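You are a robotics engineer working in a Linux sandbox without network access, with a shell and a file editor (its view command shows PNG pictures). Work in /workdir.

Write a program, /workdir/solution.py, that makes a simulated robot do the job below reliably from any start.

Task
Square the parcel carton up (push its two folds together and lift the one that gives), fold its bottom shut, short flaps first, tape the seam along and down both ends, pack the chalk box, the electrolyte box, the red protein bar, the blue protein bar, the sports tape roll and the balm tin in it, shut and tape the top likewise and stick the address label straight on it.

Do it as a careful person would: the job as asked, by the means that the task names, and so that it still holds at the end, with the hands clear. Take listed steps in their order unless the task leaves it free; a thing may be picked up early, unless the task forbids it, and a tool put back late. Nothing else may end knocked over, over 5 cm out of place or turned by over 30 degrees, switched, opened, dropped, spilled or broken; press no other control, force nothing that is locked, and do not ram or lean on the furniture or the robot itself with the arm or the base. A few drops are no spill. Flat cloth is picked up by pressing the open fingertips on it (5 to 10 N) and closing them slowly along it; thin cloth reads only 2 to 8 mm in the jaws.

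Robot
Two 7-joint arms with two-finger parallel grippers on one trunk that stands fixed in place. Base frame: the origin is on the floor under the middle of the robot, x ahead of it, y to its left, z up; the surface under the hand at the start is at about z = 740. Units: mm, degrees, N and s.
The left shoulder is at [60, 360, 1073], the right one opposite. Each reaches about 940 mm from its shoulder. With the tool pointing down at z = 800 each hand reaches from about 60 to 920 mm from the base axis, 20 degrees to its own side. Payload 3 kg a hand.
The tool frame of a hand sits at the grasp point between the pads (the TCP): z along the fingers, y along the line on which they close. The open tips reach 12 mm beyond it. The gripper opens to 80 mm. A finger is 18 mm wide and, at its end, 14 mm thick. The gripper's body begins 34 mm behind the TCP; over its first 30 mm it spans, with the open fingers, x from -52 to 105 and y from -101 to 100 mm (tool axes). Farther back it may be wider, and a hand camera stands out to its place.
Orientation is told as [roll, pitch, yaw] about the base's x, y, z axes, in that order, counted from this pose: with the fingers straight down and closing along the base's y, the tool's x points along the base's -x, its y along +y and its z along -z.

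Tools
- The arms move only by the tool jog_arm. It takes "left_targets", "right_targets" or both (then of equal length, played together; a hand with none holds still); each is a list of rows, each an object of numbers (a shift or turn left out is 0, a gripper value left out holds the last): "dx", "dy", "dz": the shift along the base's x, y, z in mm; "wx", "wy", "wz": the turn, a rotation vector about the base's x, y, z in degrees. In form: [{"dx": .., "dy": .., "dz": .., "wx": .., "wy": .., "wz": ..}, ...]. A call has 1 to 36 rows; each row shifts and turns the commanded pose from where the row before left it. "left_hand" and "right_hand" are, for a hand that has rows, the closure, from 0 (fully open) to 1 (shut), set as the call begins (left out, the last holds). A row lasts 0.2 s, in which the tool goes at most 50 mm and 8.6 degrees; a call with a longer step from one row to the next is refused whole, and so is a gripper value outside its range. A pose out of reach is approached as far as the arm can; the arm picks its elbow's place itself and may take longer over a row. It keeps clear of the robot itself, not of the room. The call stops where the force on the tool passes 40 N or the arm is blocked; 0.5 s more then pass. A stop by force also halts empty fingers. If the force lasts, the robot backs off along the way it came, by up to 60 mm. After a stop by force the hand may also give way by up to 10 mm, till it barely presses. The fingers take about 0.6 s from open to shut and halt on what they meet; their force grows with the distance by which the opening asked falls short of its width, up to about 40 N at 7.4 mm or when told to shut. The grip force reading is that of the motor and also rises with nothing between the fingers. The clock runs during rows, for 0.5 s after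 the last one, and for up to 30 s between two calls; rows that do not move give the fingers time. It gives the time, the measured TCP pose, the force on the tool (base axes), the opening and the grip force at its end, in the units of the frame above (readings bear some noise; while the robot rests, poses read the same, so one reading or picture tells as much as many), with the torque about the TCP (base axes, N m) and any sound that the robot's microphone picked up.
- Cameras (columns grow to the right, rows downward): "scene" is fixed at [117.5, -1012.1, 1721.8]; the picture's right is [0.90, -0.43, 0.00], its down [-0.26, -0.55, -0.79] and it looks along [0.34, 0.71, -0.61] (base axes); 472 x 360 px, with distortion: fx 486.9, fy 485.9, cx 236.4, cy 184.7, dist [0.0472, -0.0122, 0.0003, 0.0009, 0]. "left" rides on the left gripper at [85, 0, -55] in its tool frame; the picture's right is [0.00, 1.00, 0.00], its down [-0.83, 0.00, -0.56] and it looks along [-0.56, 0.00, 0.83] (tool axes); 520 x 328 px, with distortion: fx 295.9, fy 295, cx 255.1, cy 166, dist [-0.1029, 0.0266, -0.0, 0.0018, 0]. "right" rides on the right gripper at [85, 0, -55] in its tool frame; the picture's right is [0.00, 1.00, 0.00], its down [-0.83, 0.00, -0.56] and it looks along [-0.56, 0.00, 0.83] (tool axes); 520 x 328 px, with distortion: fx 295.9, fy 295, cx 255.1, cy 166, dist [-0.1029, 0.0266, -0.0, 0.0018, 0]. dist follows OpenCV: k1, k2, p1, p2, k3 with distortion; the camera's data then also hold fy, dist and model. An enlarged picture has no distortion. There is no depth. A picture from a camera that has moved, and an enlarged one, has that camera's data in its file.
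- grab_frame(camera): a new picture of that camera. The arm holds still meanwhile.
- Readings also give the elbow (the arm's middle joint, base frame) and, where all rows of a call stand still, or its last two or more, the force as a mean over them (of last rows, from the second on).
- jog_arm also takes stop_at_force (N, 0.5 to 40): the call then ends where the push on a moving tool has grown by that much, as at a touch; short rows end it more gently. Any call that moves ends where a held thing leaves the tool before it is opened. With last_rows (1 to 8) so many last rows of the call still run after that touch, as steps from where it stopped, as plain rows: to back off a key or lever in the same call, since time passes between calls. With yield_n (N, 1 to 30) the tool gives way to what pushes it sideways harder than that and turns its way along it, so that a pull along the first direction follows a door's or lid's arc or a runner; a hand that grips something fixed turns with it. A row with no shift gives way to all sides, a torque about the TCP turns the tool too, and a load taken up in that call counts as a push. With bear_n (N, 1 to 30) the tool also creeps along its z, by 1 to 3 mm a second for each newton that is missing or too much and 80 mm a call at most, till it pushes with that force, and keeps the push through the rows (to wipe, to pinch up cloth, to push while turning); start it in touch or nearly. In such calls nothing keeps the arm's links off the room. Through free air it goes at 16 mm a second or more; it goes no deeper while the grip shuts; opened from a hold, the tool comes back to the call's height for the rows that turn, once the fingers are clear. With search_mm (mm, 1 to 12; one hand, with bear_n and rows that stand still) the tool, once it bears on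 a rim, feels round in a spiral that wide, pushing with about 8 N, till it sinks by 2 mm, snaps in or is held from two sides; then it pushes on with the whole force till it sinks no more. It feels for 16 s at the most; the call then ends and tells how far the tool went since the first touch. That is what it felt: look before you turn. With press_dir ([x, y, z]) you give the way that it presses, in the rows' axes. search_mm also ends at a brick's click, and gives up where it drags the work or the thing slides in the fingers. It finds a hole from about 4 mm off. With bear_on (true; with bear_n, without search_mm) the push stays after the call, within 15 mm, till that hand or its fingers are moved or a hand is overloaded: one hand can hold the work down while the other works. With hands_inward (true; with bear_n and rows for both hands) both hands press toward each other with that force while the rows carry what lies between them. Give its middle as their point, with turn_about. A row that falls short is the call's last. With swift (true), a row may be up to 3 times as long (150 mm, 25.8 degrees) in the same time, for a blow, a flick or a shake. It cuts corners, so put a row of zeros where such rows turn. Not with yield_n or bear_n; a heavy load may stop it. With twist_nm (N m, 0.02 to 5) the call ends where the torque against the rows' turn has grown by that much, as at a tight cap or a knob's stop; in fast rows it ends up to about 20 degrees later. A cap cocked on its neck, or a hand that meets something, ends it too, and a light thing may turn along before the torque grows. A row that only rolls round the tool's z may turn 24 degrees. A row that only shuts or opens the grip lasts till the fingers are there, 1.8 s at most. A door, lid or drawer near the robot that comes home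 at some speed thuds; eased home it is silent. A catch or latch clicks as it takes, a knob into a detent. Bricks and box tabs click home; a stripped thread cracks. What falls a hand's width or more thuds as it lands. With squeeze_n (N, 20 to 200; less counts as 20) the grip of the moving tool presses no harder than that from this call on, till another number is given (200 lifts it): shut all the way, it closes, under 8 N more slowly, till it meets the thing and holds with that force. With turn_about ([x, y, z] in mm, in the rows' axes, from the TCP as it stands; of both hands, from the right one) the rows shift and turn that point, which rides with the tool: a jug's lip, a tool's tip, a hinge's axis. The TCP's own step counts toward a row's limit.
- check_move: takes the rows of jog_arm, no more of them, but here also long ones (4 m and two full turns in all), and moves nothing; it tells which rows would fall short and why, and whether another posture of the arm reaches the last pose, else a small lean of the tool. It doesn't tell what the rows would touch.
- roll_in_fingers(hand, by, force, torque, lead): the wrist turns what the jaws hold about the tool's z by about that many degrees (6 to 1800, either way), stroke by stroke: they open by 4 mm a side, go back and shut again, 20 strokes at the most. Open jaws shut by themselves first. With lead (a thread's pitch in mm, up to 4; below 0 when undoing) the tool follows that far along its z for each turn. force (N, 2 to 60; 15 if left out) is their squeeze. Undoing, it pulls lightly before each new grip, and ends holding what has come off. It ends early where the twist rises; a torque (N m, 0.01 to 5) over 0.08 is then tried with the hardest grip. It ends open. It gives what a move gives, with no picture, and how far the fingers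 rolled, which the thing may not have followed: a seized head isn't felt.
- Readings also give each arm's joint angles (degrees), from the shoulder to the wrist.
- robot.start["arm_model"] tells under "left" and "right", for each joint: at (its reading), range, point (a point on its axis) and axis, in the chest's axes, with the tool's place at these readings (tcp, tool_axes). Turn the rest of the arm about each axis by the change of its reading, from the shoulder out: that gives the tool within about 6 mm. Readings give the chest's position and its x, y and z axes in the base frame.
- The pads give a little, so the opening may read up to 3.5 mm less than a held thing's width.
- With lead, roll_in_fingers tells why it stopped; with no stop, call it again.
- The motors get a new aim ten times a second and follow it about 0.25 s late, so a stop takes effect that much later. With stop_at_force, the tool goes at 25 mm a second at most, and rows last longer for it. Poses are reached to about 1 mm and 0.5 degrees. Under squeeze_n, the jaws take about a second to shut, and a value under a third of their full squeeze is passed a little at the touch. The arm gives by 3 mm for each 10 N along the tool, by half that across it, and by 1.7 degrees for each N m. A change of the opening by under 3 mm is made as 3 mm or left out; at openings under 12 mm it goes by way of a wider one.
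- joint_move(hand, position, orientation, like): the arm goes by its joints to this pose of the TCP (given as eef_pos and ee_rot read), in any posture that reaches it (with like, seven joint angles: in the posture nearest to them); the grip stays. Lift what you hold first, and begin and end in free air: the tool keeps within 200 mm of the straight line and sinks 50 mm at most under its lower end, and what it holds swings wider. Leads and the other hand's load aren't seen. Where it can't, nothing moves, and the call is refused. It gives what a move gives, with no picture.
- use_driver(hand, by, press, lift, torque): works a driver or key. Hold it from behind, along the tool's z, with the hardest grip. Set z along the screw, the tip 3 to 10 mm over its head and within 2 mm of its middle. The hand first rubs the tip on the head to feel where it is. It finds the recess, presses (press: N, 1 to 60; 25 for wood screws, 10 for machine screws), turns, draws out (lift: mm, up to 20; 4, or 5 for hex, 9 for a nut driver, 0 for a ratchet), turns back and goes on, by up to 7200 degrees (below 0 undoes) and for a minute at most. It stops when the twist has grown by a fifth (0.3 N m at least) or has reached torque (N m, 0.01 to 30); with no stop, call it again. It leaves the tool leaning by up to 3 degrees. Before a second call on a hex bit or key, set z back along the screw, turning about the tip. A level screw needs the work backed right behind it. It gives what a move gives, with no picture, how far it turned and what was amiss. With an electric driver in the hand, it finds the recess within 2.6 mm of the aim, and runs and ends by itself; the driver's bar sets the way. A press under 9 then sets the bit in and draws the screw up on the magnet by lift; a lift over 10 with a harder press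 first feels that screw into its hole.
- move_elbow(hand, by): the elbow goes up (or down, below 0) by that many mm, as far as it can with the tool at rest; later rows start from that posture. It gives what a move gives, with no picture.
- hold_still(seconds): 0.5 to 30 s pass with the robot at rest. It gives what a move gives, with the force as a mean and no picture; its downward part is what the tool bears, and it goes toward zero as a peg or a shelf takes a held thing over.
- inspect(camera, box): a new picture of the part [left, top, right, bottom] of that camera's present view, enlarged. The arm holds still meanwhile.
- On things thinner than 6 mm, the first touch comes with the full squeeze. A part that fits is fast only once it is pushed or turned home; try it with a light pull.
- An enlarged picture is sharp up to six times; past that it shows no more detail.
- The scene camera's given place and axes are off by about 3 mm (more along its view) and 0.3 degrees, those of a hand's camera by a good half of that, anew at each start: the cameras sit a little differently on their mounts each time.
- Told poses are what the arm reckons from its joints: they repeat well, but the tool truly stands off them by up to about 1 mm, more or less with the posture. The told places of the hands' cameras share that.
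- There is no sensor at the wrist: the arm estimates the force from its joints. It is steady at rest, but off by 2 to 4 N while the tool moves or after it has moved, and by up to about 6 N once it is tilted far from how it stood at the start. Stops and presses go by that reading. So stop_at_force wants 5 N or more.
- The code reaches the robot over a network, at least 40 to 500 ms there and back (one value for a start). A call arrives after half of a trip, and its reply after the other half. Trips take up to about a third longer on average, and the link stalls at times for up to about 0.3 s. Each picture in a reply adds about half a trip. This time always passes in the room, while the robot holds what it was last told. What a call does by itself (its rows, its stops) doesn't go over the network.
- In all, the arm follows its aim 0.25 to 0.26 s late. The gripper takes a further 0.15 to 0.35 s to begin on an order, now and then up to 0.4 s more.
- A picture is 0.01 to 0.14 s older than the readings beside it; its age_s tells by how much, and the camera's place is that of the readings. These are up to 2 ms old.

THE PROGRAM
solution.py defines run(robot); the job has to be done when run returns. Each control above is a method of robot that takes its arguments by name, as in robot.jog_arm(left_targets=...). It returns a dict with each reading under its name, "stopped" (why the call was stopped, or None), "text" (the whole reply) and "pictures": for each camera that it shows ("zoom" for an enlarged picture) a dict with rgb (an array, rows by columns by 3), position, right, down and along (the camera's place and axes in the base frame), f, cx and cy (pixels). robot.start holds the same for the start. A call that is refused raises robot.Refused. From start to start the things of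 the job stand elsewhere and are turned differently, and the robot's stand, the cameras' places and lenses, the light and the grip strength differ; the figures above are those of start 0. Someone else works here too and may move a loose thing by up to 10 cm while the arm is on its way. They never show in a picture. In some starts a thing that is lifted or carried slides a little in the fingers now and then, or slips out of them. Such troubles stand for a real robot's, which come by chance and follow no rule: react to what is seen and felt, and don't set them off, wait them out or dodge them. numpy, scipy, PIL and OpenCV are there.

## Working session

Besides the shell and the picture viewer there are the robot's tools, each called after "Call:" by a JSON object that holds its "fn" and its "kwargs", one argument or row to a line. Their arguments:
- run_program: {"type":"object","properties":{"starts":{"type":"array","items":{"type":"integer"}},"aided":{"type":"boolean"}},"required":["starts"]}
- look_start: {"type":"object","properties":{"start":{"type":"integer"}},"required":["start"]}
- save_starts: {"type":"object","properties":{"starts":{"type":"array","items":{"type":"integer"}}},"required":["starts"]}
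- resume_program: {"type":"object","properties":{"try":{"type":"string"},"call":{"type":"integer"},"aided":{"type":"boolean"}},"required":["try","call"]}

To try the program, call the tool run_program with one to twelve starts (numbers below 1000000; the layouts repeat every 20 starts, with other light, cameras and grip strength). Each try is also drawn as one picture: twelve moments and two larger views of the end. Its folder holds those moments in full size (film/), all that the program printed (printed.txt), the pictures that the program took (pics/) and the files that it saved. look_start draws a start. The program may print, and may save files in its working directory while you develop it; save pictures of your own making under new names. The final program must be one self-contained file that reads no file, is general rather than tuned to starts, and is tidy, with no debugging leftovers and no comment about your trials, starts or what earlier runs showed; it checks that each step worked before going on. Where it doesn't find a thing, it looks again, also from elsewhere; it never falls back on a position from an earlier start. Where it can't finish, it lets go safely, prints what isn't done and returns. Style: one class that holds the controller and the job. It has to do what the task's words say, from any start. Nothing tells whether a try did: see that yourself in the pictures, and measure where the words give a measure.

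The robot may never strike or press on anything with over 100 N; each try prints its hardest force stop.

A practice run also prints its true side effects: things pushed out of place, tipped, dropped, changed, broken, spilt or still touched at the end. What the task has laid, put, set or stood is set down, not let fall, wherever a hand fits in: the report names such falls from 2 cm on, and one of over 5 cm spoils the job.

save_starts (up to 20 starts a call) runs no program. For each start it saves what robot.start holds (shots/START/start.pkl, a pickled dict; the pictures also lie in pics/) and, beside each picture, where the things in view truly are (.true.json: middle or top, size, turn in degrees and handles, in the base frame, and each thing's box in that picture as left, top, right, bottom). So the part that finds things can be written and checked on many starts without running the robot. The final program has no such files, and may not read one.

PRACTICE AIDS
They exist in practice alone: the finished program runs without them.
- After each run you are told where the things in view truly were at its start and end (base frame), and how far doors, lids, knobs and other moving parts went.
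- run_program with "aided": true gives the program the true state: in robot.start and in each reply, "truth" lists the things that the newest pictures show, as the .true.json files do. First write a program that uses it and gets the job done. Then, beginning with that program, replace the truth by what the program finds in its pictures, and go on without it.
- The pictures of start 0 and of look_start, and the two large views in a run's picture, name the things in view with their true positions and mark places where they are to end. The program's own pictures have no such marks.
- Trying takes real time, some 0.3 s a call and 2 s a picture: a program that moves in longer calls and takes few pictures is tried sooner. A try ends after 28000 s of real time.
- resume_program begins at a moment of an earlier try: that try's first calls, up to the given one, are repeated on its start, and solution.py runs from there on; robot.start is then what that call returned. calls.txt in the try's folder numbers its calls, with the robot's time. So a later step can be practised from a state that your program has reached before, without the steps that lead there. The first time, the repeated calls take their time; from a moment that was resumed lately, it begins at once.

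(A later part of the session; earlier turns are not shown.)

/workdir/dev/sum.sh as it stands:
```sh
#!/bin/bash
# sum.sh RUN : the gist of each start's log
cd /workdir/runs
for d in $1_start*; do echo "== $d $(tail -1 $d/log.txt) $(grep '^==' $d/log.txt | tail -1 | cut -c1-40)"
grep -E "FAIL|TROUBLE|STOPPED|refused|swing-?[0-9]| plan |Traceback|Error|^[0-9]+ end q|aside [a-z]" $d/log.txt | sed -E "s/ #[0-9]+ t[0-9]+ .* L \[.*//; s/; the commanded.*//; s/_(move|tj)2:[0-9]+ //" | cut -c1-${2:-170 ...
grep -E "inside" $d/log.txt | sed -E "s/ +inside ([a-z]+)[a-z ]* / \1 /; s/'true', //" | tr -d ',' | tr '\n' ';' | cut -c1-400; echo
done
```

Call:
{"fn": "run_program", "kwargs": {
  "starts": [100,101,103,106,109,113,112,117],
  "aided": true
}}

```text
start 100: the program ran to its end; ended at 1382 s after 651 calls; force stops 1, the hardest at 55 N; side effects: none; picture: runs/086_start100/film.png
truly, at the start (base frame, mm): parcel carton middle [511.0, 104.0, 742.0], turned -73.0 degrees; chalk box middle [691.0, 191.0, 757.0], turned -91.0 degrees; parcel carton inside top [469.0, 90.0, 828.0], turned -73.0 degrees; electrolyte box middle [543.0, 334.0, 753.0], turned 51.0 degrees; red protein bar middle [706.0, 300.0, 749.0], turned -167.0 degrees; blue protein bar middle [786.0, 417.0, 749.0], turned -5.0 degrees; sports tape roll middle [580.0, 469.0, 752.0], turned 17.0 degrees; balm tin middle [642.0, 392.0, 751.0], turned 94.0 degrees; address label middle [665.0, -468.0, 815.0], turned -75.0 degrees; parcel carton back bottom flap middle [472.0, -86.0, 752.0], turned to 0.0 degrees (shut 90.0, open 0.0); parcel carton left wall middle [501.0, 137.0, 749.0], turned to 2.0 degrees (shut 90.0, open 0.0); parcel carton left bottom flap middle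 [415.0, 110.0, 749.0], turned to 0.0 degrees (shut 90.0, open 0.0); parcel carton back wall middle [562.0, -59.0, 752.0], turned to 178.0 degrees (shut 90.0, open 0.0); parcel carton front bottom flap middle [422.0, 76.0, 742.0], turned to 0.0 degrees (shut 90.0, open 0.0); parcel carton left top flap middle [587.0, 164.0, 749.0], turned to 0.0 degrees (shut 90.0, open 0.0); parcel carton front top flap middle [601.0, 131.0, 742.0], turned to 0.0 degrees (shut 90.0, open 0.0)
truly, at the end (base frame, mm): parcel carton middle [629.0, 52.0, 792.0], turned -63.0 degrees; address label middle [516.0, -11.0, 845.0], turned 26.0 degrees; parcel carton left top flap middle [516.0, 83.0, 839.0], turned to 89.9 degrees (shut 90.0, open 0.0)
truly, parts that move: parcel carton back bottom flap turns from 90 (shut) to 0 (open) degrees: 0 at the start, -2.3 to 90.3 on the way, 90 at the end; parcel carton left wall turns from 90 (shut) to 0 (open) degrees: 2 at the start, 2 to 132.6 on the way, 89.9 at the end; parcel carton left bottom flap turns from 90 (shut) to 0 (open) degrees: 0 at the start, 0 to 120.4 on the way, 89.7 at the end; parcel carton back wall turns from 90 (shut) to 0 (open) degrees: 178 at the start, 47.4 to 178 on the way, 90.1 at the end; parcel carton front bottom flap turns from 90 (shut) to 0 (open) degrees: 0 at the start, -2.2 to 90.3 on the way, 90 at the end; parcel carton left top flap turns from 90 (shut) to 0 (open) degrees: 0 at the start, 0 to 119.4 on the way, 89.9 at the end; parcel carton front top flap turns from 90 (shut) to 0 (open) degrees: 0 at the start, -2.4 to 90.3 on the way, 90.2 at the end; parcel carton back top flap turns from 90 (shut) to 0 (open) degrees: 0 at the start, -2.5 to 90.3 on the way, 90.2 at the end
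Trouble in trying to pack the chalk box: stopped in row 12 (left hand): the force on the tool passed its limit at 55 N (the readings are from after the stop); the commanded pose is now the measured one
The parcel is packed, taped and labelled.

start 101: the program ran to its end; ended at 1016 s after 485 calls; force stops 0; side effects: none; picture: runs/086_start101/film.png
truly, at the start (base frame, mm): parcel carton middle [546.0, 3.0, 742.0], turned -90.0 degrees; chalk box middle [511.0, 180.0, 757.0], turned -9.0 degrees; parcel carton inside top [501.0, 3.0, 828.0], turned -90.0 degrees; electrolyte box middle [708.0, 193.0, 753.0], turned 92.0 degrees; red protein bar middle [404.0, 189.0, 749.0], turned 68.0 degrees; blue protein bar middle [753.0, 55.0, 749.0], turned 24.0 degrees; sports tape roll middle [513.0, 303.0, 752.0], turned 113.0 degrees; balm tin middle [510.0, 398.0, 751.0], turned 117.0 degrees; address label middle [661.0, -542.0, 815.0], turned -101.0 degrees; parcel carton back wall middle [545.0, -167.0, 752.0], turned to 178.0 degrees (shut 90.0, open 0.0); parcel carton back bottom flap middle [451.0, -166.0, 752.0], turned to 0.0 degrees (shut 90.0, open 0.0); parcel carton back top flap middle [639.0, -167.0, 752.0], turned to 0.0 degrees (shut 90.0, open 0.0); parcel carton right bottom flap middle [455.0, -202.0, 745.0], turned to -0.0 degrees (shut 90.0, open 0.0); parcel carton left wall middle [546.0, 38.0, 749.0], turned to 2.0 degrees (shut 90.0, open 0.0); parcel carton front bottom flap middle [452.0, 3.0, 742.0], turned to 0.0 degrees (shut 90.0, open 0.0); parcel carton left bottom flap middle [456.0, 39.0, 749.0], turned to 0.0 degrees (shut 90.0, open 0.0)
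truly, at the end (base frame, mm): parcel carton middle [436.0, -100.0, 876.0], turned -61.0 degrees; chalk box middle [512.0, 192.0, 757.0], turned -4.0 degrees; parcel carton inside top [512.0, -59.0, 921.0], turned -61.0 degrees; electrolyte box middle [708.0, 193.0, 753.0], turned 92.0 degrees; red protein bar middle [404.0, 189.0, 749.0], turned 68.0 degrees; blue protein bar middle [753.0, 55.0, 749.0], turned 24.0 degrees; sports tape roll middle [513.0, 303.0, 752.0], turned 113.0 degrees; balm tin middle [510.0, 398.0, 751.0], turned 117.0 degrees; address label middle [661.0, -542.0, 815.0], turned -101.0 degrees; parcel carton left bottom flap middle [475.0, 10.0, 923.0], turned to 90.0 degrees (shut 90.0, open 0.0); parcel carton left wall middle [454.0, 48.0, 876.0], turned to 89.9 degrees (shut 90.0, open 0.0); parcel carton right bottom flap middle [550.0, -128.0, 923.0], turned to 90.0 degrees (shut 90.0, open 0.0); parcel carton front bottom flap middle [474.0, -80.0, 927.0], turned to 90.2 degrees (shut 90.0, open 0.0); parcel carton right wall middle [570.0, -166.0, 876.0], turned to 89.9 degrees (shut 90.0, open 0.0); parcel carton back bottom flap middle [550.0, -38.0, 927.0], turned to 90.2 degrees (shut 90.0, open 0.0)
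truly, parts that move: parcel carton back wall turns from 90 (shut) to 0 (open) degrees: 178 at the start, 47.7 to 178 on the way, 90.1 at the end; parcel carton back bottom flap turns from 90 (shut) to 0 (open) degrees: 0 at the start, -2.2 to 90.3 on the way, 90.2 at the end; parcel carton back top flap turns from 90 (shut) to 0 (open) degrees: 0 at the start, 0 to 1.2 on the way, 1.2 at the end; parcel carton right bottom flap turns from 90 (shut) to 0 (open) degrees: -0 at the start, -0 to 119.7 on the way, 90 at the end; parcel carton left wall turns from 90 (shut) to 0 (open) degrees: 2 at the start, 2 to 132.3 on the way, 89.9 at the end; parcel carton front bottom flap turns from 90 (shut) to 0 (open) degrees: 0 at the start, -1.9 to 90.3 on the way, 90.2 at the end; parcel carton left bottom flap turns from 90 (shut) to 0 (open) degrees: 0 at the start, 0 to 120.5 on the way, 90 at the end; parcel carton right wall turns from 90 (shut) to 0 (open) degrees: 2 at the start, 2 to 132.3 on the way, 89.9 at the end
Trouble in trying to tape the bottom: the strip is not whole
Trouble in trying to tape the bottom: the strip is not whole
Trouble in trying to tape the bottom: the strip is not whole
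Trouble in trying to tape the bottom: the strip is not whole
Not done: tape the bottom, turn the carton over, pack the chalk box, pack the electrolyte box, pack the red protein bar, pack the blue protein bar, pack the sports tape roll, pack the balm tin, fold the top shut, tape the top, take the label, stick the label on.

start 103: the program ran to its end; ended at 1171 s after 642 calls; force stops 0; side effects: none; picture: runs/086_start103/film.png
truly, at the start (base frame, mm): parcel carton middle [602.0, 20.0, 742.0], turned -81.0 degrees; chalk box middle [758.0, 235.0, 757.0], turned 157.0 degrees; parcel carton inside top [558.0, 13.0, 828.0], turned -81.0 degrees; electrolyte box middle [404.0, 171.0, 753.0], turned -87.0 degrees; red protein bar middle [363.0, 53.0, 749.0], turned -101.0 degrees; blue protein bar middle [512.0, 212.0, 749.0], turned 79.0 degrees; sports tape roll middle [477.0, 374.0, 752.0], turned 87.0 degrees; balm tin middle [560.0, 391.0, 751.0], turned 105.0 degrees; address label middle [640.0, -514.0, 815.0], turned -85.0 degrees; parcel carton back wall middle [628.0, -148.0, 752.0], turned to 178.0 degrees (shut 90.0, open 0.0); parcel carton back top flap middle [721.0, -134.0, 752.0], turned to 0.0 degrees (shut 90.0, open 0.0); parcel carton right top flap middle [722.0, -169.0, 745.0], turned to -0.0 degrees (shut 90.0, open 0.0); leaflet middle [878.0, -144.0, 873.0], turned -84.0 degrees; parcel carton back bottom flap middle [535.0, -162.0, 752.0], turned to 0.0 degrees (shut 90.0, open 0.0); parcel carton right bottom flap middle [544.0, -196.0, 745.0], turned to -0.0 degrees (shut 90.0, open 0.0); red tape gun middle [586.0, -333.0, 769.0], turned -7.0 degrees
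truly, at the end (base frame, mm): parcel carton middle [610.0, -2.0, 792.0], turned -62.0 degrees; address label middle [500.0, -67.0, 845.0], turned 28.0 degrees
truly, parts that move: parcel carton back wall turns from 90 (shut) to 0 (open) degrees: 178 at the start, 47.3 to 178 on the way, 90.1 at the end; parcel carton back top flap turns from 90 (shut) to 0 (open) degrees: 0 at the start, -3.3 to 90.3 on the way, 90.2 at the end; parcel carton right top flap turns from 90 (shut) to 0 (open) degrees: -0 at the start, -0 to 119.2 on the way, 89.9 at the end; parcel carton back bottom flap turns from 90 (shut) to 0 (open) degrees: 0 at the start, -2.3 to 90.3 on the way, 90 at the end; parcel carton right bottom flap turns from 90 (shut) to 0 (open) degrees: -0 at the start, -0 to 119.8 on the way, 89.7 at the end; parcel carton left wall turns from 90 (shut) to 0 (open) degrees: 2 at the start, 2 to 132.7 on the way, 89.9 at the end; parcel carton left top flap turns from 90 (shut) to 0 (open) degrees: 0 at the start, 0 to 120.2 on the way, 89.9 at the end; parcel carton front top flap turns from 90 (shut) to 0 (open) degrees: 0 at the start, -1.5 to 90.3 on the way, 90.2 at the end
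The parcel is packed, taped and labelled.

start 106: the program ran to its end; ended at 780 s after 432 calls; force stops 0; side effects: none; picture: runs/086_start106/film.png
truly, at the start (base frame, mm): parcel carton middle [438.0, 65.0, 742.0], turned -90.0 degrees; chalk box middle [661.0, 186.0, 757.0], turned 110.0 degrees; parcel carton inside top [393.0, 65.0, 828.0], turned -90.0 degrees; electrolyte box middle [588.0, 417.0, 753.0], turned 66.0 degrees; red protein bar middle [304.0, 367.0, 749.0], turned 71.0 degrees; blue protein bar middle [439.0, 227.0, 749.0], turned 19.0 degrees; sports tape roll middle [598.0, 275.0, 752.0], turned 23.0 degrees; balm tin middle [440.0, 392.0, 751.0], turned -114.0 degrees; address label middle [513.0, -465.0, 815.0], turned -90.0 degrees; parcel carton back top flap middle [532.0, -105.0, 752.0], turned to 0.0 degrees (shut 90.0, open 0.0); parcel carton back wall middle [438.0, -105.0, 752.0], turned to 178.0 degrees (shut 90.0, open 0.0); parcel carton right top flap middle [528.0, -140.0, 745.0], turned to -0.0 degrees (shut 90.0, open 0.0); parcel carton right wall middle [438.0, -140.0, 745.0], turned to 2.0 degrees (shut 90.0, open 0.0); parcel carton back bottom flap middle [344.0, -105.0, 752.0], turned to 0.0 degrees (shut 90.0, open 0.0); parcel carton front top flap middle [532.0, 65.0, 742.0], turned to 0.0 degrees (shut 90.0, open 0.0); parcel carton right bottom flap middle [348.0, -140.0, 745.0], turned to -0.0 degrees (shut 90.0, open 0.0)
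truly, at the end (base frame, mm): parcel carton middle [563.0, 0.0, 792.0], turned -63.0 degrees; chalk box middle [529.0, -16.0, 761.0], turned -152.0 degrees; red protein bar middle [412.0, 370.0, 749.0], turned 92.0 degrees; blue protein bar middle [441.0, 236.0, 749.0], turned 11.0 degrees; sports tape roll middle [598.0, 275.0, 752.0], turned 23.0 degrees; balm tin middle [454.0, 394.0, 751.0], turned -116.0 degrees; address label middle [513.0, -465.0, 815.0], turned -90.0 degrees; parcel carton left top flap middle [430.0, 68.0, 882.0], turned to 0.0 degrees (shut 90.0, open 0.0); parcel carton back top flap middle [410.0, -80.0, 886.0], turned to 1.2 degrees (shut 90.0, open 0.0); parcel carton right top flap middle [542.0, -149.0, 882.0], turned to 0.0 degrees (shut 90.0, open 0.0)
truly, parts that move: parcel carton back top flap turns from 90 (shut) to 0 (open) degrees: 0 at the start, 0 to 1.3 on the way, 1.2 at the end; parcel carton back wall turns from 90 (shut) to 0 (open) degrees: 178 at the start, 46.4 to 178 on the way, 90.1 at the end; parcel carton right top flap turns from 90 (shut) to 0 (open) degrees: -0 at the start, -0 to -0 on the way, 0 at the end; parcel carton right wall turns from 90 (shut) to 0 (open) degrees: 2 at the start, 2 to 133.6 on the way, 89.9 at the end; parcel carton back bottom flap turns from 90 (shut) to 0 (open) degrees: 0 at the start, -1.9 to 90.3 on the way, 90.2 at the end; parcel carton front top flap turns from 90 (shut) to 0 (open) degrees: 0 at the start, -1.7 to 1.2 on the way, -1.5 at the end; parcel carton right bottom flap turns from 90 (shut) to 0 (open) degrees: -0 at the start, -0.5 to 120.1 on the way, 89.9 at the end; parcel carton left wall turns from 90 (shut) to 0 (open) degrees: 2 at the start, 2 to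 133.6 on the way, 89.9 at the end
Trouble in trying to pack the red protein bar: stopped in row 3 (left hand): the force on the tool changed by as much as was asked; the commanded pose now lies on the row's line, as far along as the tool got
Trouble in trying to pack the red protein bar: stopped in row 3 (left hand): the force on the tool changed by as much as was asked; the commanded pose now lies on the row's line, as far along as the tool got
Trouble in trying to pack the red protein bar: stopped in row 4 (left hand): the force on the tool changed by as much as was asked; the commanded pose now lies on the row's line, as far along as the tool got
Trouble in trying to pack the red protein bar: stopped in row 3 (left hand): the force on the tool changed by as much as was asked; the commanded pose now lies on the row's line, as far along as the tool got
Not done: pack the red protein bar, pack the blue protein bar, pack the sports tape roll, pack the balm tin, fold the top shut, tape the top, take the label, stick the label on.

start 109: the program ran to its end; ended at 1492 s after 667 calls; force stops 0; side effects: none; picture: runs/086_start109/film.png
truly, at the start (base frame, mm): parcel carton middle [438.0, 115.0, 742.0], turned -90.0 degrees; chalk box middle [640.0, 169.0, 757.0], turned 108.0 degrees; parcel carton inside top [393.0, 115.0, 828.0], turned -90.0 degrees; electrolyte box middle [589.0, 455.0, 753.0], turned 145.0 degrees; red protein bar middle [308.0, 375.0, 749.0], turned 122.0 degrees; blue protein bar middle [417.0, 302.0, 749.0], turned -99.0 degrees; sports tape roll middle [390.0, 461.0, 752.0], turned 96.0 degrees; balm tin middle [529.0, 316.0, 751.0], turned -11.0 degrees; address label middle [513.0, -415.0, 815.0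], turned -90.0 degrees; parcel carton back wall middle [438.0, -55.0, 752.0], turned to 178.0 degrees (shut 90.0, open 0.0); parcel carton back top flap middle [532.0, -55.0, 752.0], turned to 0.0 degrees (shut 90.0, open 0.0); parcel carton front top flap middle [532.0, 115.0, 742.0], turned to 0.0 degrees (shut 90.0, open 0.0); parcel carton left top flap middle [528.0, 150.0, 749.0], turned to 0.0 degrees (shut 90.0, open 0.0); parcel carton left wall middle [438.0, 150.0, 749.0], turned to 2.0 degrees (shut 90.0, open 0.0); parcel carton right top flap middle [528.0, -90.0, 745.0], turned to -0.0 degrees (shut 90.0, open 0.0); parcel carton right wall middle [438.0, -90.0, 745.0], turned to 2.0 degrees (shut 90.0, open 0.0)
truly, at the end (base frame, mm): parcel carton middle [570.0, 24.0, 792.0], turned -62.0 degrees; address label middle [457.0, -40.0, 845.0], turned 26.0 degrees
truly, parts that move: parcel carton back wall turns from 90 (shut) to 0 (open) degrees: 178 at the start, 47.1 to 178 on the way, 90.1 at the end; parcel carton back top flap turns from 90 (shut) to 0 (open) degrees: 0 at the start, -2.7 to 90.3 on the way, 90.2 at the end; parcel carton front top flap turns from 90 (shut) to 0 (open) degrees: 0 at the start, -1.9 to 90.3 on the way, 90.2 at the end; parcel carton left top flap turns from 90 (shut) to 0 (open) degrees: 0 at the start, 0 to 120 on the way, 89.9 at the end; parcel carton left wall turns from 90 (shut) to 0 (open) degrees: 2 at the start, 2 to 132.9 on the way, 89.9 at the end; parcel carton right top flap turns from 90 (shut) to 0 (open) degrees: -0 at the start, -0 to 120.3 on the way, 89.9 at the end; parcel carton right wall turns from 90 (shut) to 0 (open) degrees: 2 at the start, 2 to 132.9 on the way, 89.9 at the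 end; parcel carton right bottom flap turns from 90 (shut) to 0 (open) degrees: -0 at the start, -0.2 to 120.1 on the way, 89.7 at the end
Trouble in trying to pack the red protein bar: it found no way there; nothing moved
The parcel is packed, taped and labelled.

start 113: the program ran to its end; ended at 350 s after 169 calls; force stops 0; side effects: none; picture: runs/086_start113/film.png
truly, at the start (base frame, mm): parcel carton middle [391.0, 59.0, 742.0], turned -85.0 degrees; chalk box middle [428.0, 339.0, 757.0], turned 5.0 degrees; parcel carton inside top [347.0, 55.0, 828.0], turned -85.0 degrees; electrolyte box middle [609.0, -71.0, 753.0], turned 123.0 degrees; red protein bar middle [468.0, 274.0, 749.0], turned 178.0 degrees; blue protein bar middle [555.0, 387.0, 749.0], turned 158.0 degrees; sports tape roll middle [416.0, 454.0, 752.0], turned 99.0 degrees; balm tin middle [301.0, 271.0, 751.0], turned -42.0 degrees; address label middle [549.0, -471.0, 815.0], turned -87.0 degrees; parcel carton back top flap middle [500.0, -102.0, 752.0], turned to 0.0 degrees (shut 90.0, open 0.0); parcel carton right top flap middle [500.0, -137.0, 745.0], turned to -0.0 degrees (shut 90.0, open 0.0); parcel carton back wall middle [407.0, -110.0, 752.0], turned to 178.0 degrees (shut 90.0, open 0.0); parcel carton right wall middle [410.0, -145.0, 745.0], turned to 2.0 degrees (shut 90.0, open 0.0); red tape gun middle [529.0, -290.0, 769.0], turned 2.0 degrees; parcel carton front top flap middle [485.0, 68.0, 742.0], turned to 0.0 degrees (shut 90.0, open 0.0); parcel carton left top flap middle [477.0, 102.0, 749.0], turned to 0.0 degrees (shut 90.0, open 0.0)
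truly, at the end (base frame, mm): parcel carton middle [258.0, -63.0, 742.0], turned -81.0 degrees; chalk box middle [428.0, 339.0, 757.0], turned 5.0 degrees; parcel carton inside top [214.0, -70.0, 828.0], turned -81.0 degrees; electrolyte box middle [600.0, 260.0, 753.0], turned 124.0 degrees; red protein bar middle [468.0, 274.0, 749.0], turned 178.0 degrees; blue protein bar middle [555.0, 387.0, 749.0], turned 158.0 degrees; sports tape roll middle [416.0, 454.0, 752.0], turned 99.0 degrees; balm tin middle [301.0, 271.0, 751.0], turned -42.0 degrees; address label middle [549.0, -471.0, 815.0], turned -87.0 degrees; parcel carton back top flap middle [375.0, -193.0, 830.0], turned to 0.2 degrees (shut 90.0, open 0.0); parcel carton back wall middle [282.0, -208.0, 830.0], turned to 150.3 degrees (shut 90.0, open 0.0)
truly, parts that move: parcel carton back top flap turns from 90 (shut) to 0 (open) degrees: 0 at the start, 0 to 0.2 on the way, 0.2 at the end; parcel carton right top flap turns from 90 (shut) to 0 (open) degrees: -0 at the start, -0.1 to -0 on the way, -0.1 at the end; parcel carton back wall turns from 90 (shut) to 0 (open) degrees: 178 at the start, 92.4 to 178 on the way, 150.3 at the end; parcel carton right wall turns from 90 (shut) to 0 (open) degrees: 2 at the start, 2 to 87.6 on the way, 29.7 at the end; parcel carton front top flap turns from 90 (shut) to 0 (open) degrees: 0 at the start, 0 to 1.1 on the way, 1.1 at the end; parcel carton left top flap turns from 90 (shut) to 0 (open) degrees: 0 at the start, 0 to 0.1 on the way, 0.1 at the end; parcel carton right bottom flap turns from 90 (shut) to 0 (open) degrees: -0 at the start, -0 to 0.7 on the way, 0.7 at the end; parcel carton back bottom flap turns from 90 (shut) to 0 (open)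 degrees: 0 at the start, -0.5 to 0.3 on the way, -0.5 at the end
Trouble in trying to square it: left hand out of reach, approached as far as the arm can: row 3 (row 3: the arm would meet the robot's body; short by 9.0 mm and 0.0 degrees)
Trouble in trying to square it: it found no way there; nothing moved
Trouble in trying to square it: it found no way there; nothing moved
Trouble in trying to square it: it found no way there; nothing moved
Not done: square it, fold the bottom shut, tape the bottom, turn the carton over, pack the chalk box, pack the electrolyte box, pack the red protein bar, pack the blue protein bar, pack the sports tape roll, pack the balm tin, fold the top shut, tape the top, take the label, stick the label on.

start 112: the program ran to its end; ended at 1114 s after 613 calls; force stops 0; side effects: none; picture: runs/086_start112/film.png
truly, at the start (base frame, mm): parcel carton middle [588.0, 37.0, 742.0], turned -81.0 degrees; chalk box middle [737.0, 275.0, 757.0], turned -23.0 degrees; parcel carton inside top [544.0, 30.0, 828.0], turned -81.0 degrees; electrolyte box middle [505.0, 341.0, 753.0], turned -173.0 degrees; red protein bar middle [508.0, 217.0, 749.0], turned 21.0 degrees; blue protein bar middle [616.0, 245.0, 749.0], turned -115.0 degrees; sports tape roll middle [565.0, 428.0, 752.0], turned -73.0 degrees; balm tin middle [877.0, 270.0, 751.0], turned 40.0 degrees; address label middle [777.0, -461.0, 815.0], turned -122.0 degrees; parcel carton back bottom flap middle [523.0, -146.0, 752.0], turned to 0.0 degrees (shut 90.0, open 0.0); parcel carton front bottom flap middle [495.0, 22.0, 742.0], turned to 0.0 degrees (shut 90.0, open 0.0); parcel carton left bottom flap middle [493.0, 57.0, 749.0], turned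 to 0.0 degrees (shut 90.0, open 0.0); parcel carton back wall middle [616.0, -131.0, 752.0], turned to 178.0 degrees (shut 90.0, open 0.0); parcel carton left wall middle [582.0, 72.0, 749.0], turned to 2.0 degrees (shut 90.0, open 0.0); parcel carton left top flap middle [671.0, 86.0, 749.0], turned to 0.0 degrees (shut 90.0, open 0.0); parcel carton back top flap middle [708.0, -115.0, 752.0], turned to 0.0 degrees (shut 90.0, open 0.0)
truly, at the end (base frame, mm): parcel carton middle [667.0, 14.0, 792.0], turned -63.0 degrees; address label middle [553.0, -49.0, 845.0], turned 26.0 degrees
truly, parts that move: parcel carton back bottom flap turns from 90 (shut) to 0 (open) degrees: 0 at the start, -2.4 to 90.3 on the way, 90 at the end; parcel carton front bottom flap turns from 90 (shut) to 0 (open) degrees: 0 at the start, -2 to 90.3 on the way, 90 at the end; parcel carton left bottom flap turns from 90 (shut) to 0 (open) degrees: 0 at the start, 0 to 120.3 on the way, 89.7 at the end; parcel carton back wall turns from 90 (shut) to 0 (open) degrees: 178 at the start, 47.6 to 178 on the way, 90.1 at the end; parcel carton left wall turns from 90 (shut) to 0 (open) degrees: 2 at the start, 2 to 132.4 on the way, 89.9 at the end; parcel carton left top flap turns from 90 (shut) to 0 (open) degrees: 0 at the start, 0 to 118.9 on the way, 89.9 at the end; parcel carton back top flap turns from 90 (shut) to 0 (open) degrees: 0 at the start, -2.6 to 90.3 on the way, 90.2 at the end; parcel carton right wall turns from 90 (shut) to 0 (open) degrees: 2 at the start, 2 to 132.4 on the way, 89.9 at the end
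The parcel is packed, taped and labelled.

start 117: the program ran to its end; ended at 1231 s after 616 calls; force stops 0; side effects: none; picture: runs/086_start117/film.png
truly, at the start (base frame, mm): parcel carton middle [537.0, 99.0, 742.0], turned -93.0 degrees; chalk box middle [700.0, 521.0, 757.0], turned 96.0 degrees; parcel carton inside top [492.0, 101.0, 828.0], turned -93.0 degrees; electrolyte box middle [640.0, 416.0, 753.0], turned 168.0 degrees; red protein bar middle [500.0, 343.0, 749.0], turned -165.0 degrees; blue protein bar middle [442.0, 434.0, 749.0], turned -62.0 degrees; sports tape roll middle [656.0, 266.0, 752.0], turned -57.0 degrees; balm tin middle [532.0, 481.0, 751.0], turned 86.0 degrees; address label middle [645.0, -462.0, 815.0], turned -73.0 degrees; leaflet middle [866.0, 48.0, 873.0], turned -89.0 degrees; parcel carton back top flap middle [620.0, -76.0, 752.0], turned to 0.0 degrees (shut 90.0, open 0.0); parcel carton front top flap middle [630.0, 93.0, 742.0], turned to 0.0 degrees (shut 90.0, open 0.0); parcel carton left top flap middle [628.0, 129.0, 749.0], turned to 0.0 degrees (shut 90.0, open 0.0); parcel carton back wall middle [527.0, -71.0, 752.0], turned to 178.0 degrees (shut 90.0, open 0.0); parcel carton left wall middle [539.0, 134.0, 749.0], turned to 2.0 degrees (shut 90.0, open 0.0); parcel carton back bottom flap middle [433.0, -65.0, 752.0], turned to 0.0 degrees (shut 90.0, open 0.0)
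truly, at the end (base frame, mm): parcel carton middle [630.0, 17.0, 792.0], turned -61.0 degrees; address label middle [519.0, -51.0, 845.0], turned 29.0 degrees
truly, parts that move: parcel carton back top flap turns from 90 (shut) to 0 (open) degrees: 0 at the start, -2.5 to 90.3 on the way, 90.2 at the end; parcel carton front top flap turns from 90 (shut) to 0 (open) degrees: 0 at the start, -1.9 to 90.3 on the way, 90.2 at the end; parcel carton left top flap turns from 90 (shut) to 0 (open) degrees: 0 at the start, 0 to 120.5 on the way, 89.9 at the end; parcel carton back wall turns from 90 (shut) to 0 (open) degrees: 178 at the start, 46.4 to 178 on the way, 90.1 at the end; parcel carton left wall turns from 90 (shut) to 0 (open) degrees: 2 at the start, 2 to 133.6 on the way, 89.9 at the end; parcel carton back bottom flap turns from 90 (shut) to 0 (open) degrees: 0 at the start, -2.3 to 90.3 on the way, 90 at the end; parcel carton right top flap turns from 90 (shut) to 0 (open) degrees: -0 at the start, -0 to 119.4 on the way, 89.9 at the end; parcel carton right wall turns from 90 (shut) to 0 (open) degrees: 2 at the start, 2 to 133.6 on the way, 89.9 at the end
The parcel is packed, taped and labelled.
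```

```bash
cd /workdir; mkdir -p old/src12a && cp src/*.py old/src12a/; dev/sum.sh 086 150 9
```

```text
== 086_start100 end t1378 cpu 44 == stick the label on step 16 #619 t1308
18 aside tape gun [ 480. -380.  -77.]
81   see chalk box q0.00 None  FAIL
   STOPPED #304 jog_arm stopped in row 12 (left hand): the force on the tool passed its limit at 55 N (the readings are from after the stop)
TROUBLE pack:1339 pick:1377 swing:705 Trouble('stopped in row 12 (left hand): the force on the tool passed its limit at 55 N (the readings are from af
      plan right room 8 [ 654. -255. 1081.]
      plan left room -13 [453. 113. 950.]
166 end q0.98 s -4.7 far -44.5 turn -0.9
89 chalk 0.0652 (0 46 21 1 0);96 electrolyte 0.0195 (0 -39 17 0 0);103 red 0.0461 (0 -39 39 0 0);110 blue 0.0273 (0 -37 58 0 0);117 sports 0.0598 (0 40 50 21 0);124 balm 0.0854 (0 33 74 4 0);

== 086_start101 end t1016 cpu 30 == tape the bottom step 5 #161 t381
TROUBLE seal:1170 Trouble('the strip is not whole')
TROUBLE seal:1170 Trouble('the strip is not whole')
   refused joint_move it found no way there; nothing moved
TROUBLE seal:1170 Trouble('the strip is not whole')
TROUBLE seal:1170 Trouble('the strip is not whole')

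== 086_start103 end t1170 cpu 44 == stick the label on step 16 #610 t1110
18 aside red protein bar [580. 280.  78.]
      plan right room 7 [ 641. -263. 1081.]
      plan left room -13 [431.  54. 950.]
160 end q0.97 s -4.6 far -42.5 turn 0.1
85 chalk 0.0581 (1 42 21 1 0);92 electrolyte 0.0296 (0 -37 17 0 0);99 red 0.0486 (0 -37 39 0 0);106 blue 0.0316 (1 -38 58 0 0);113 sports 0.0596 (0 40 50 -1 0);120 balm 0.0862 (0 33 74 15 0);

== 086_start106 end t780 cpu 31 == pack the red protein bar step 9 #350 
6   see balm tin q0.44 [445, 391, 0] err 5.5 -0.7 24.0 FAIL
7   see balm tin q0.00 [435, 393, 0] err -4.9 0.8 23.9 FAIL
8   see balm tin q0.00 None  FAIL
21 aside tape gun [ 720. -560.    3.]
      plan left room 3 [258. 363. 816.]
TROUBLE pack:1339 pick:1380 Trouble("stopped in row 3 (left hand): the force on the tool changed by as much as was asked
TROUBLE pack:1339 pick:1380 Trouble("stopped in row 3 (left hand): the force on the tool changed by as much as was asked
TROUBLE pack:1339 pick:1380 Trouble("stopped in row 4 (left hand): the force on the tool changed by as much as was asked
TROUBLE pack:1339 pick:1380 Trouble("stopped in row 3 (left hand): the force on the tool changed by as much as was asked
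87 chalk 0.0636 (0 44 21 0 0);94 electrolyte 0.0314 (0 -38 17 0 0);

== 086_start109 end t1488 cpu 45 == stick the label on step 16 #633 t1406
18 aside tape gun [ 720. -500.    3.]
   refused joint_move it found no way there; nothing moved
   refused joint_move it found no way there; nothing moved
   refused joint_move it found no way there; nothing moved
   refused joint_move it found no way there; nothing moved
TROUBLE pack:1339 pick:1371 rake:1395 swing:704 turn_joints:718 _tj2:1584 turn_joints:718 _tj2:1584 turn_joints:718 _tj2:1584 Trouble('it found no way
      plan left room 2 [256. 370. 816.]
112   see sports tape roll q0.00 [395, 469, 0] err -1.3 -1.6 -14.0 FAIL
      plan right room 7 [ 600. -262. 1081.]
84 chalk 0.0600 (0 46 21 1 0);91 electrolyte 0.0324 (0 -38 17 0 0);102 red 0.0528 (0 -35 39 1 0);110 blue 0.0315 (0 -37 58 0 0);119 sports 0.0604 (1 41 50 38 0);126 balm 0.0882 (1 35 74 -12 0);

== 086_start112 end t1112 cpu 41 == stick the label on step 16 #579 t1047
      plan left room 5 [877. 266. 888.]
      plan left room -13 [489.  70. 950.]
157 end q0.98 s -2.9 far -46.6 turn -0.4
80 chalk 0.0571 (0 45 21 1 0);87 electrolyte 0.0193 (0 -38 17 0 0);95 red 0.0436 (0 -37 39 1 0);103 blue 0.0191 (0 -38 58 0 0);110 sports 0.0614 (0 41 50 15 0);117 balm 0.0880 (-1 35 74 42 0);

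== 086_start113 end t350 cpu 17 == square it step 3 #89 t202
18 aside tape gun [ 740. -340.    2.]
23 aside electrolyte box [600. 260. 124.]
TROUBLE square_up:928 stand_up:1021 Trouble("left hand out of reach, approached as far as the arm can: row 3 (row 3: the arm would meet the robot's bo
      plan left room -219 [ 258. -348. 1004.]
   refused joint_move it found no way there; nothing moved
   refused joint_move it found no way there; nothing moved
   refused joint_move it found no way there; nothing moved
   refused joint_move it found no way there; nothing moved
TROUBLE square_up:928 stand_up:1015 swing:704 turn_joints:718 _tj2:1584 turn_joints:718 _tj2:1584 turn_joints:717 _tj2:1584 Trouble('it found no way t

== 086_start117 end t1228 cpu 43 == stick the label on step 16 #584 t1163
18 aside tape gun [ 600. -340.    7.]
      plan right room 8 [ 666. -241. 1081.]
      plan left room -12 [450.  71. 950.]
158 end q0.98 s -3.7 far -45.2 turn -0.2
83 chalk 0.0594 (0 42 21 0 0);90 electrolyte 0.0206 (0 -38 17 0 0);97 red 0.0400 (0 -38 39 0 0);104 blue 0.0223 (0 -40 58 0 0);111 sports 0.0624 (0 41 50 33 0);118 balm 0.0850 (0 31 74 -3 0);
```

View /workdir/runs/086_start103/film.png

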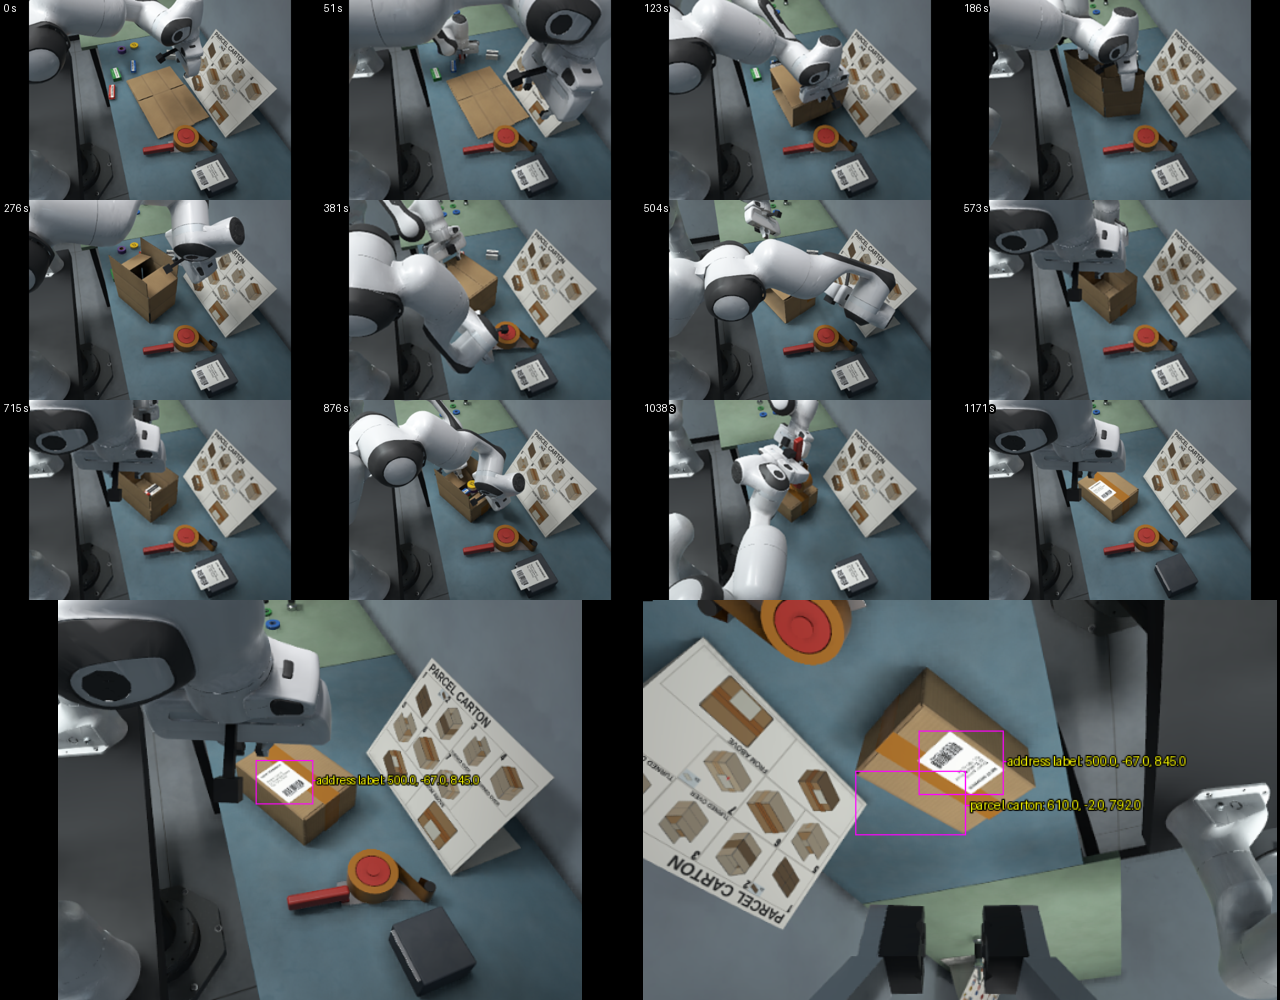

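```bash
cd /workdir && awk '/== tape the bottom/{f=1} f' runs/086_start101/log.txt | grep -E "^[0-9]+ +(see SHUT|lifted|inhand|wall|up|over|felt|corner|down|cut|away|tape)" | head -15 | sed -E 's/#[0-9]+ t[0-9]+ //; s/L \[[^]]*\] o[0-9.]+ m[0-9]+ //' | cut -c1-190; grep -E "^[0-9]+ tape" runs/086_start101/log.txt | cut -c1-130 | tail -3; echo; sed -n '/== pack the chalk/,/inside/p' runs/086_start100/log.txt | cut -c1-170
```

```text
45   see SHUT189 q0.99 [508, -61, 118] err 0.8 1.9 -0.6 
48 lifted aside 0  R [1,-1,-4] o21.9 g20 m15
49 inhand 0.98 [ 2.2  0.3 -0.5] [431, -104, 876] -61.0 90  R [1,-4,-3] o21.9 m36
50 wall  R [3,-6,-3] o23.5 m21 rip
51 up  R [3,-9,0] o25.0 m25 rip, rip
52 over  R [3,-4,-3] o21.9 m29
53 felt 10.5  R [2,-5,4] o21.9 m29
57 corner  R [0,-1,-2] o23.1 m46 rip
58 down  R [0,0,-3] o24.7 m46
59 cut  R [2,-3,-3] o24.3 m27 snap
60 away  R [1,-3,-5] o21.9 m31
61   see SHUT189 q0.98 [509, -60, 119] err -0.2 1.9 -0.0 
62 tape -0 3 57 61 80 81 79 78 81 80 80 80 83 81 80 81 83 83 83 | 66 64 68 66 55 55 58 60 60 62 67 65 66 68 68 70 71 75 74 [433, -103, 876] -61.0 90  R [1,-1,2] o52.0 m65
65   see SHUT189 q0.99 [510, -62, 118] err -0.2 -0.4 -0.5 
68 lifted aside 0  R [2,-2,-4] o21.9 g20 m15
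82 tape -1 7 62 63 83 82 82 84 81 83 80 81 82 82 81 83 85 85 87 | 65 65 69 64 55 55 59 58 61 63 64 66 67 68 71 71 72 73 75 #310 t6
102 tape -1 6 58 64 81 78 78 81 81 79 82 81 82 82 83 82 84 84 83 | 72 65 72 80 55 56 58 58 61 64 63 66 67 70 72 72 72 74 74 #395 t
122 tape -0 6 60 61 79 81 79 80 79 80 81 81 82 82 84 83 83 84 84 | 69 64 70 71 54 55 57 60 60 62 64 65 66 69 69 70 71 71 74 #478 t

== pack the chalk box step 7 #289 t620
79   see chalk box q0.94 [693, 191, 89] err 1.6 0.1 0.1 
80   see chalk box q0.91 [632, 171, 92] err 7.3 1.7 2.6 
81   see chalk box q0.00 None  FAIL
82   see chalk box q0.91 [616, 166, 90] err -0.5 0.1 0.7 
   STOPPED #304 jog_arm stopped in row 12 (left hand): the force on the tool passed its limit at 55 N (the readings are from after the stop); the commanded pose is now th
TROUBLE pack:1339 pick:1377 swing:705 _move2:1579 Trouble('stopped in row 12 (left hand): the force on the tool passed its limit at 55 N (the readings are from after the 
83 trouble #305 t648 [616, 2, 792] -64.0 90  L [-1,0,0] o76.2 m43 R [2,-3,0] o49.0 m41
     left [618, 144, 859] [44, 28, -25, 117, 34, 40, 76]
     right [421, -323, 1232] [10, -39, -8, 133, 8, 80, -67]
84   see chalk box q0.92 [616, 165, 89] err -1.0 -0.7 0.2 
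85   see chalk box q0.88 [616, 166, 88] err -1.4 -0.5 -0.8 
86 room 36 #320 t674  L [-1,0,1] o76.2 m55 R [1,-2,1] o49.0 m41
87   see OPEN105 q0.99 [541, -31, 116, 0, 2, 4, 6] err 2.4 5.0 -0.4 
88 in False -0.2 #333 t706 [617, 2, 792] -64.0 90  L [-1,0,2] o49.4 m51 R [2,-3,0] o49.0 m41
89   inside chalk box 0.0652 ('true', 0, 46, 21, 1, 0)
```

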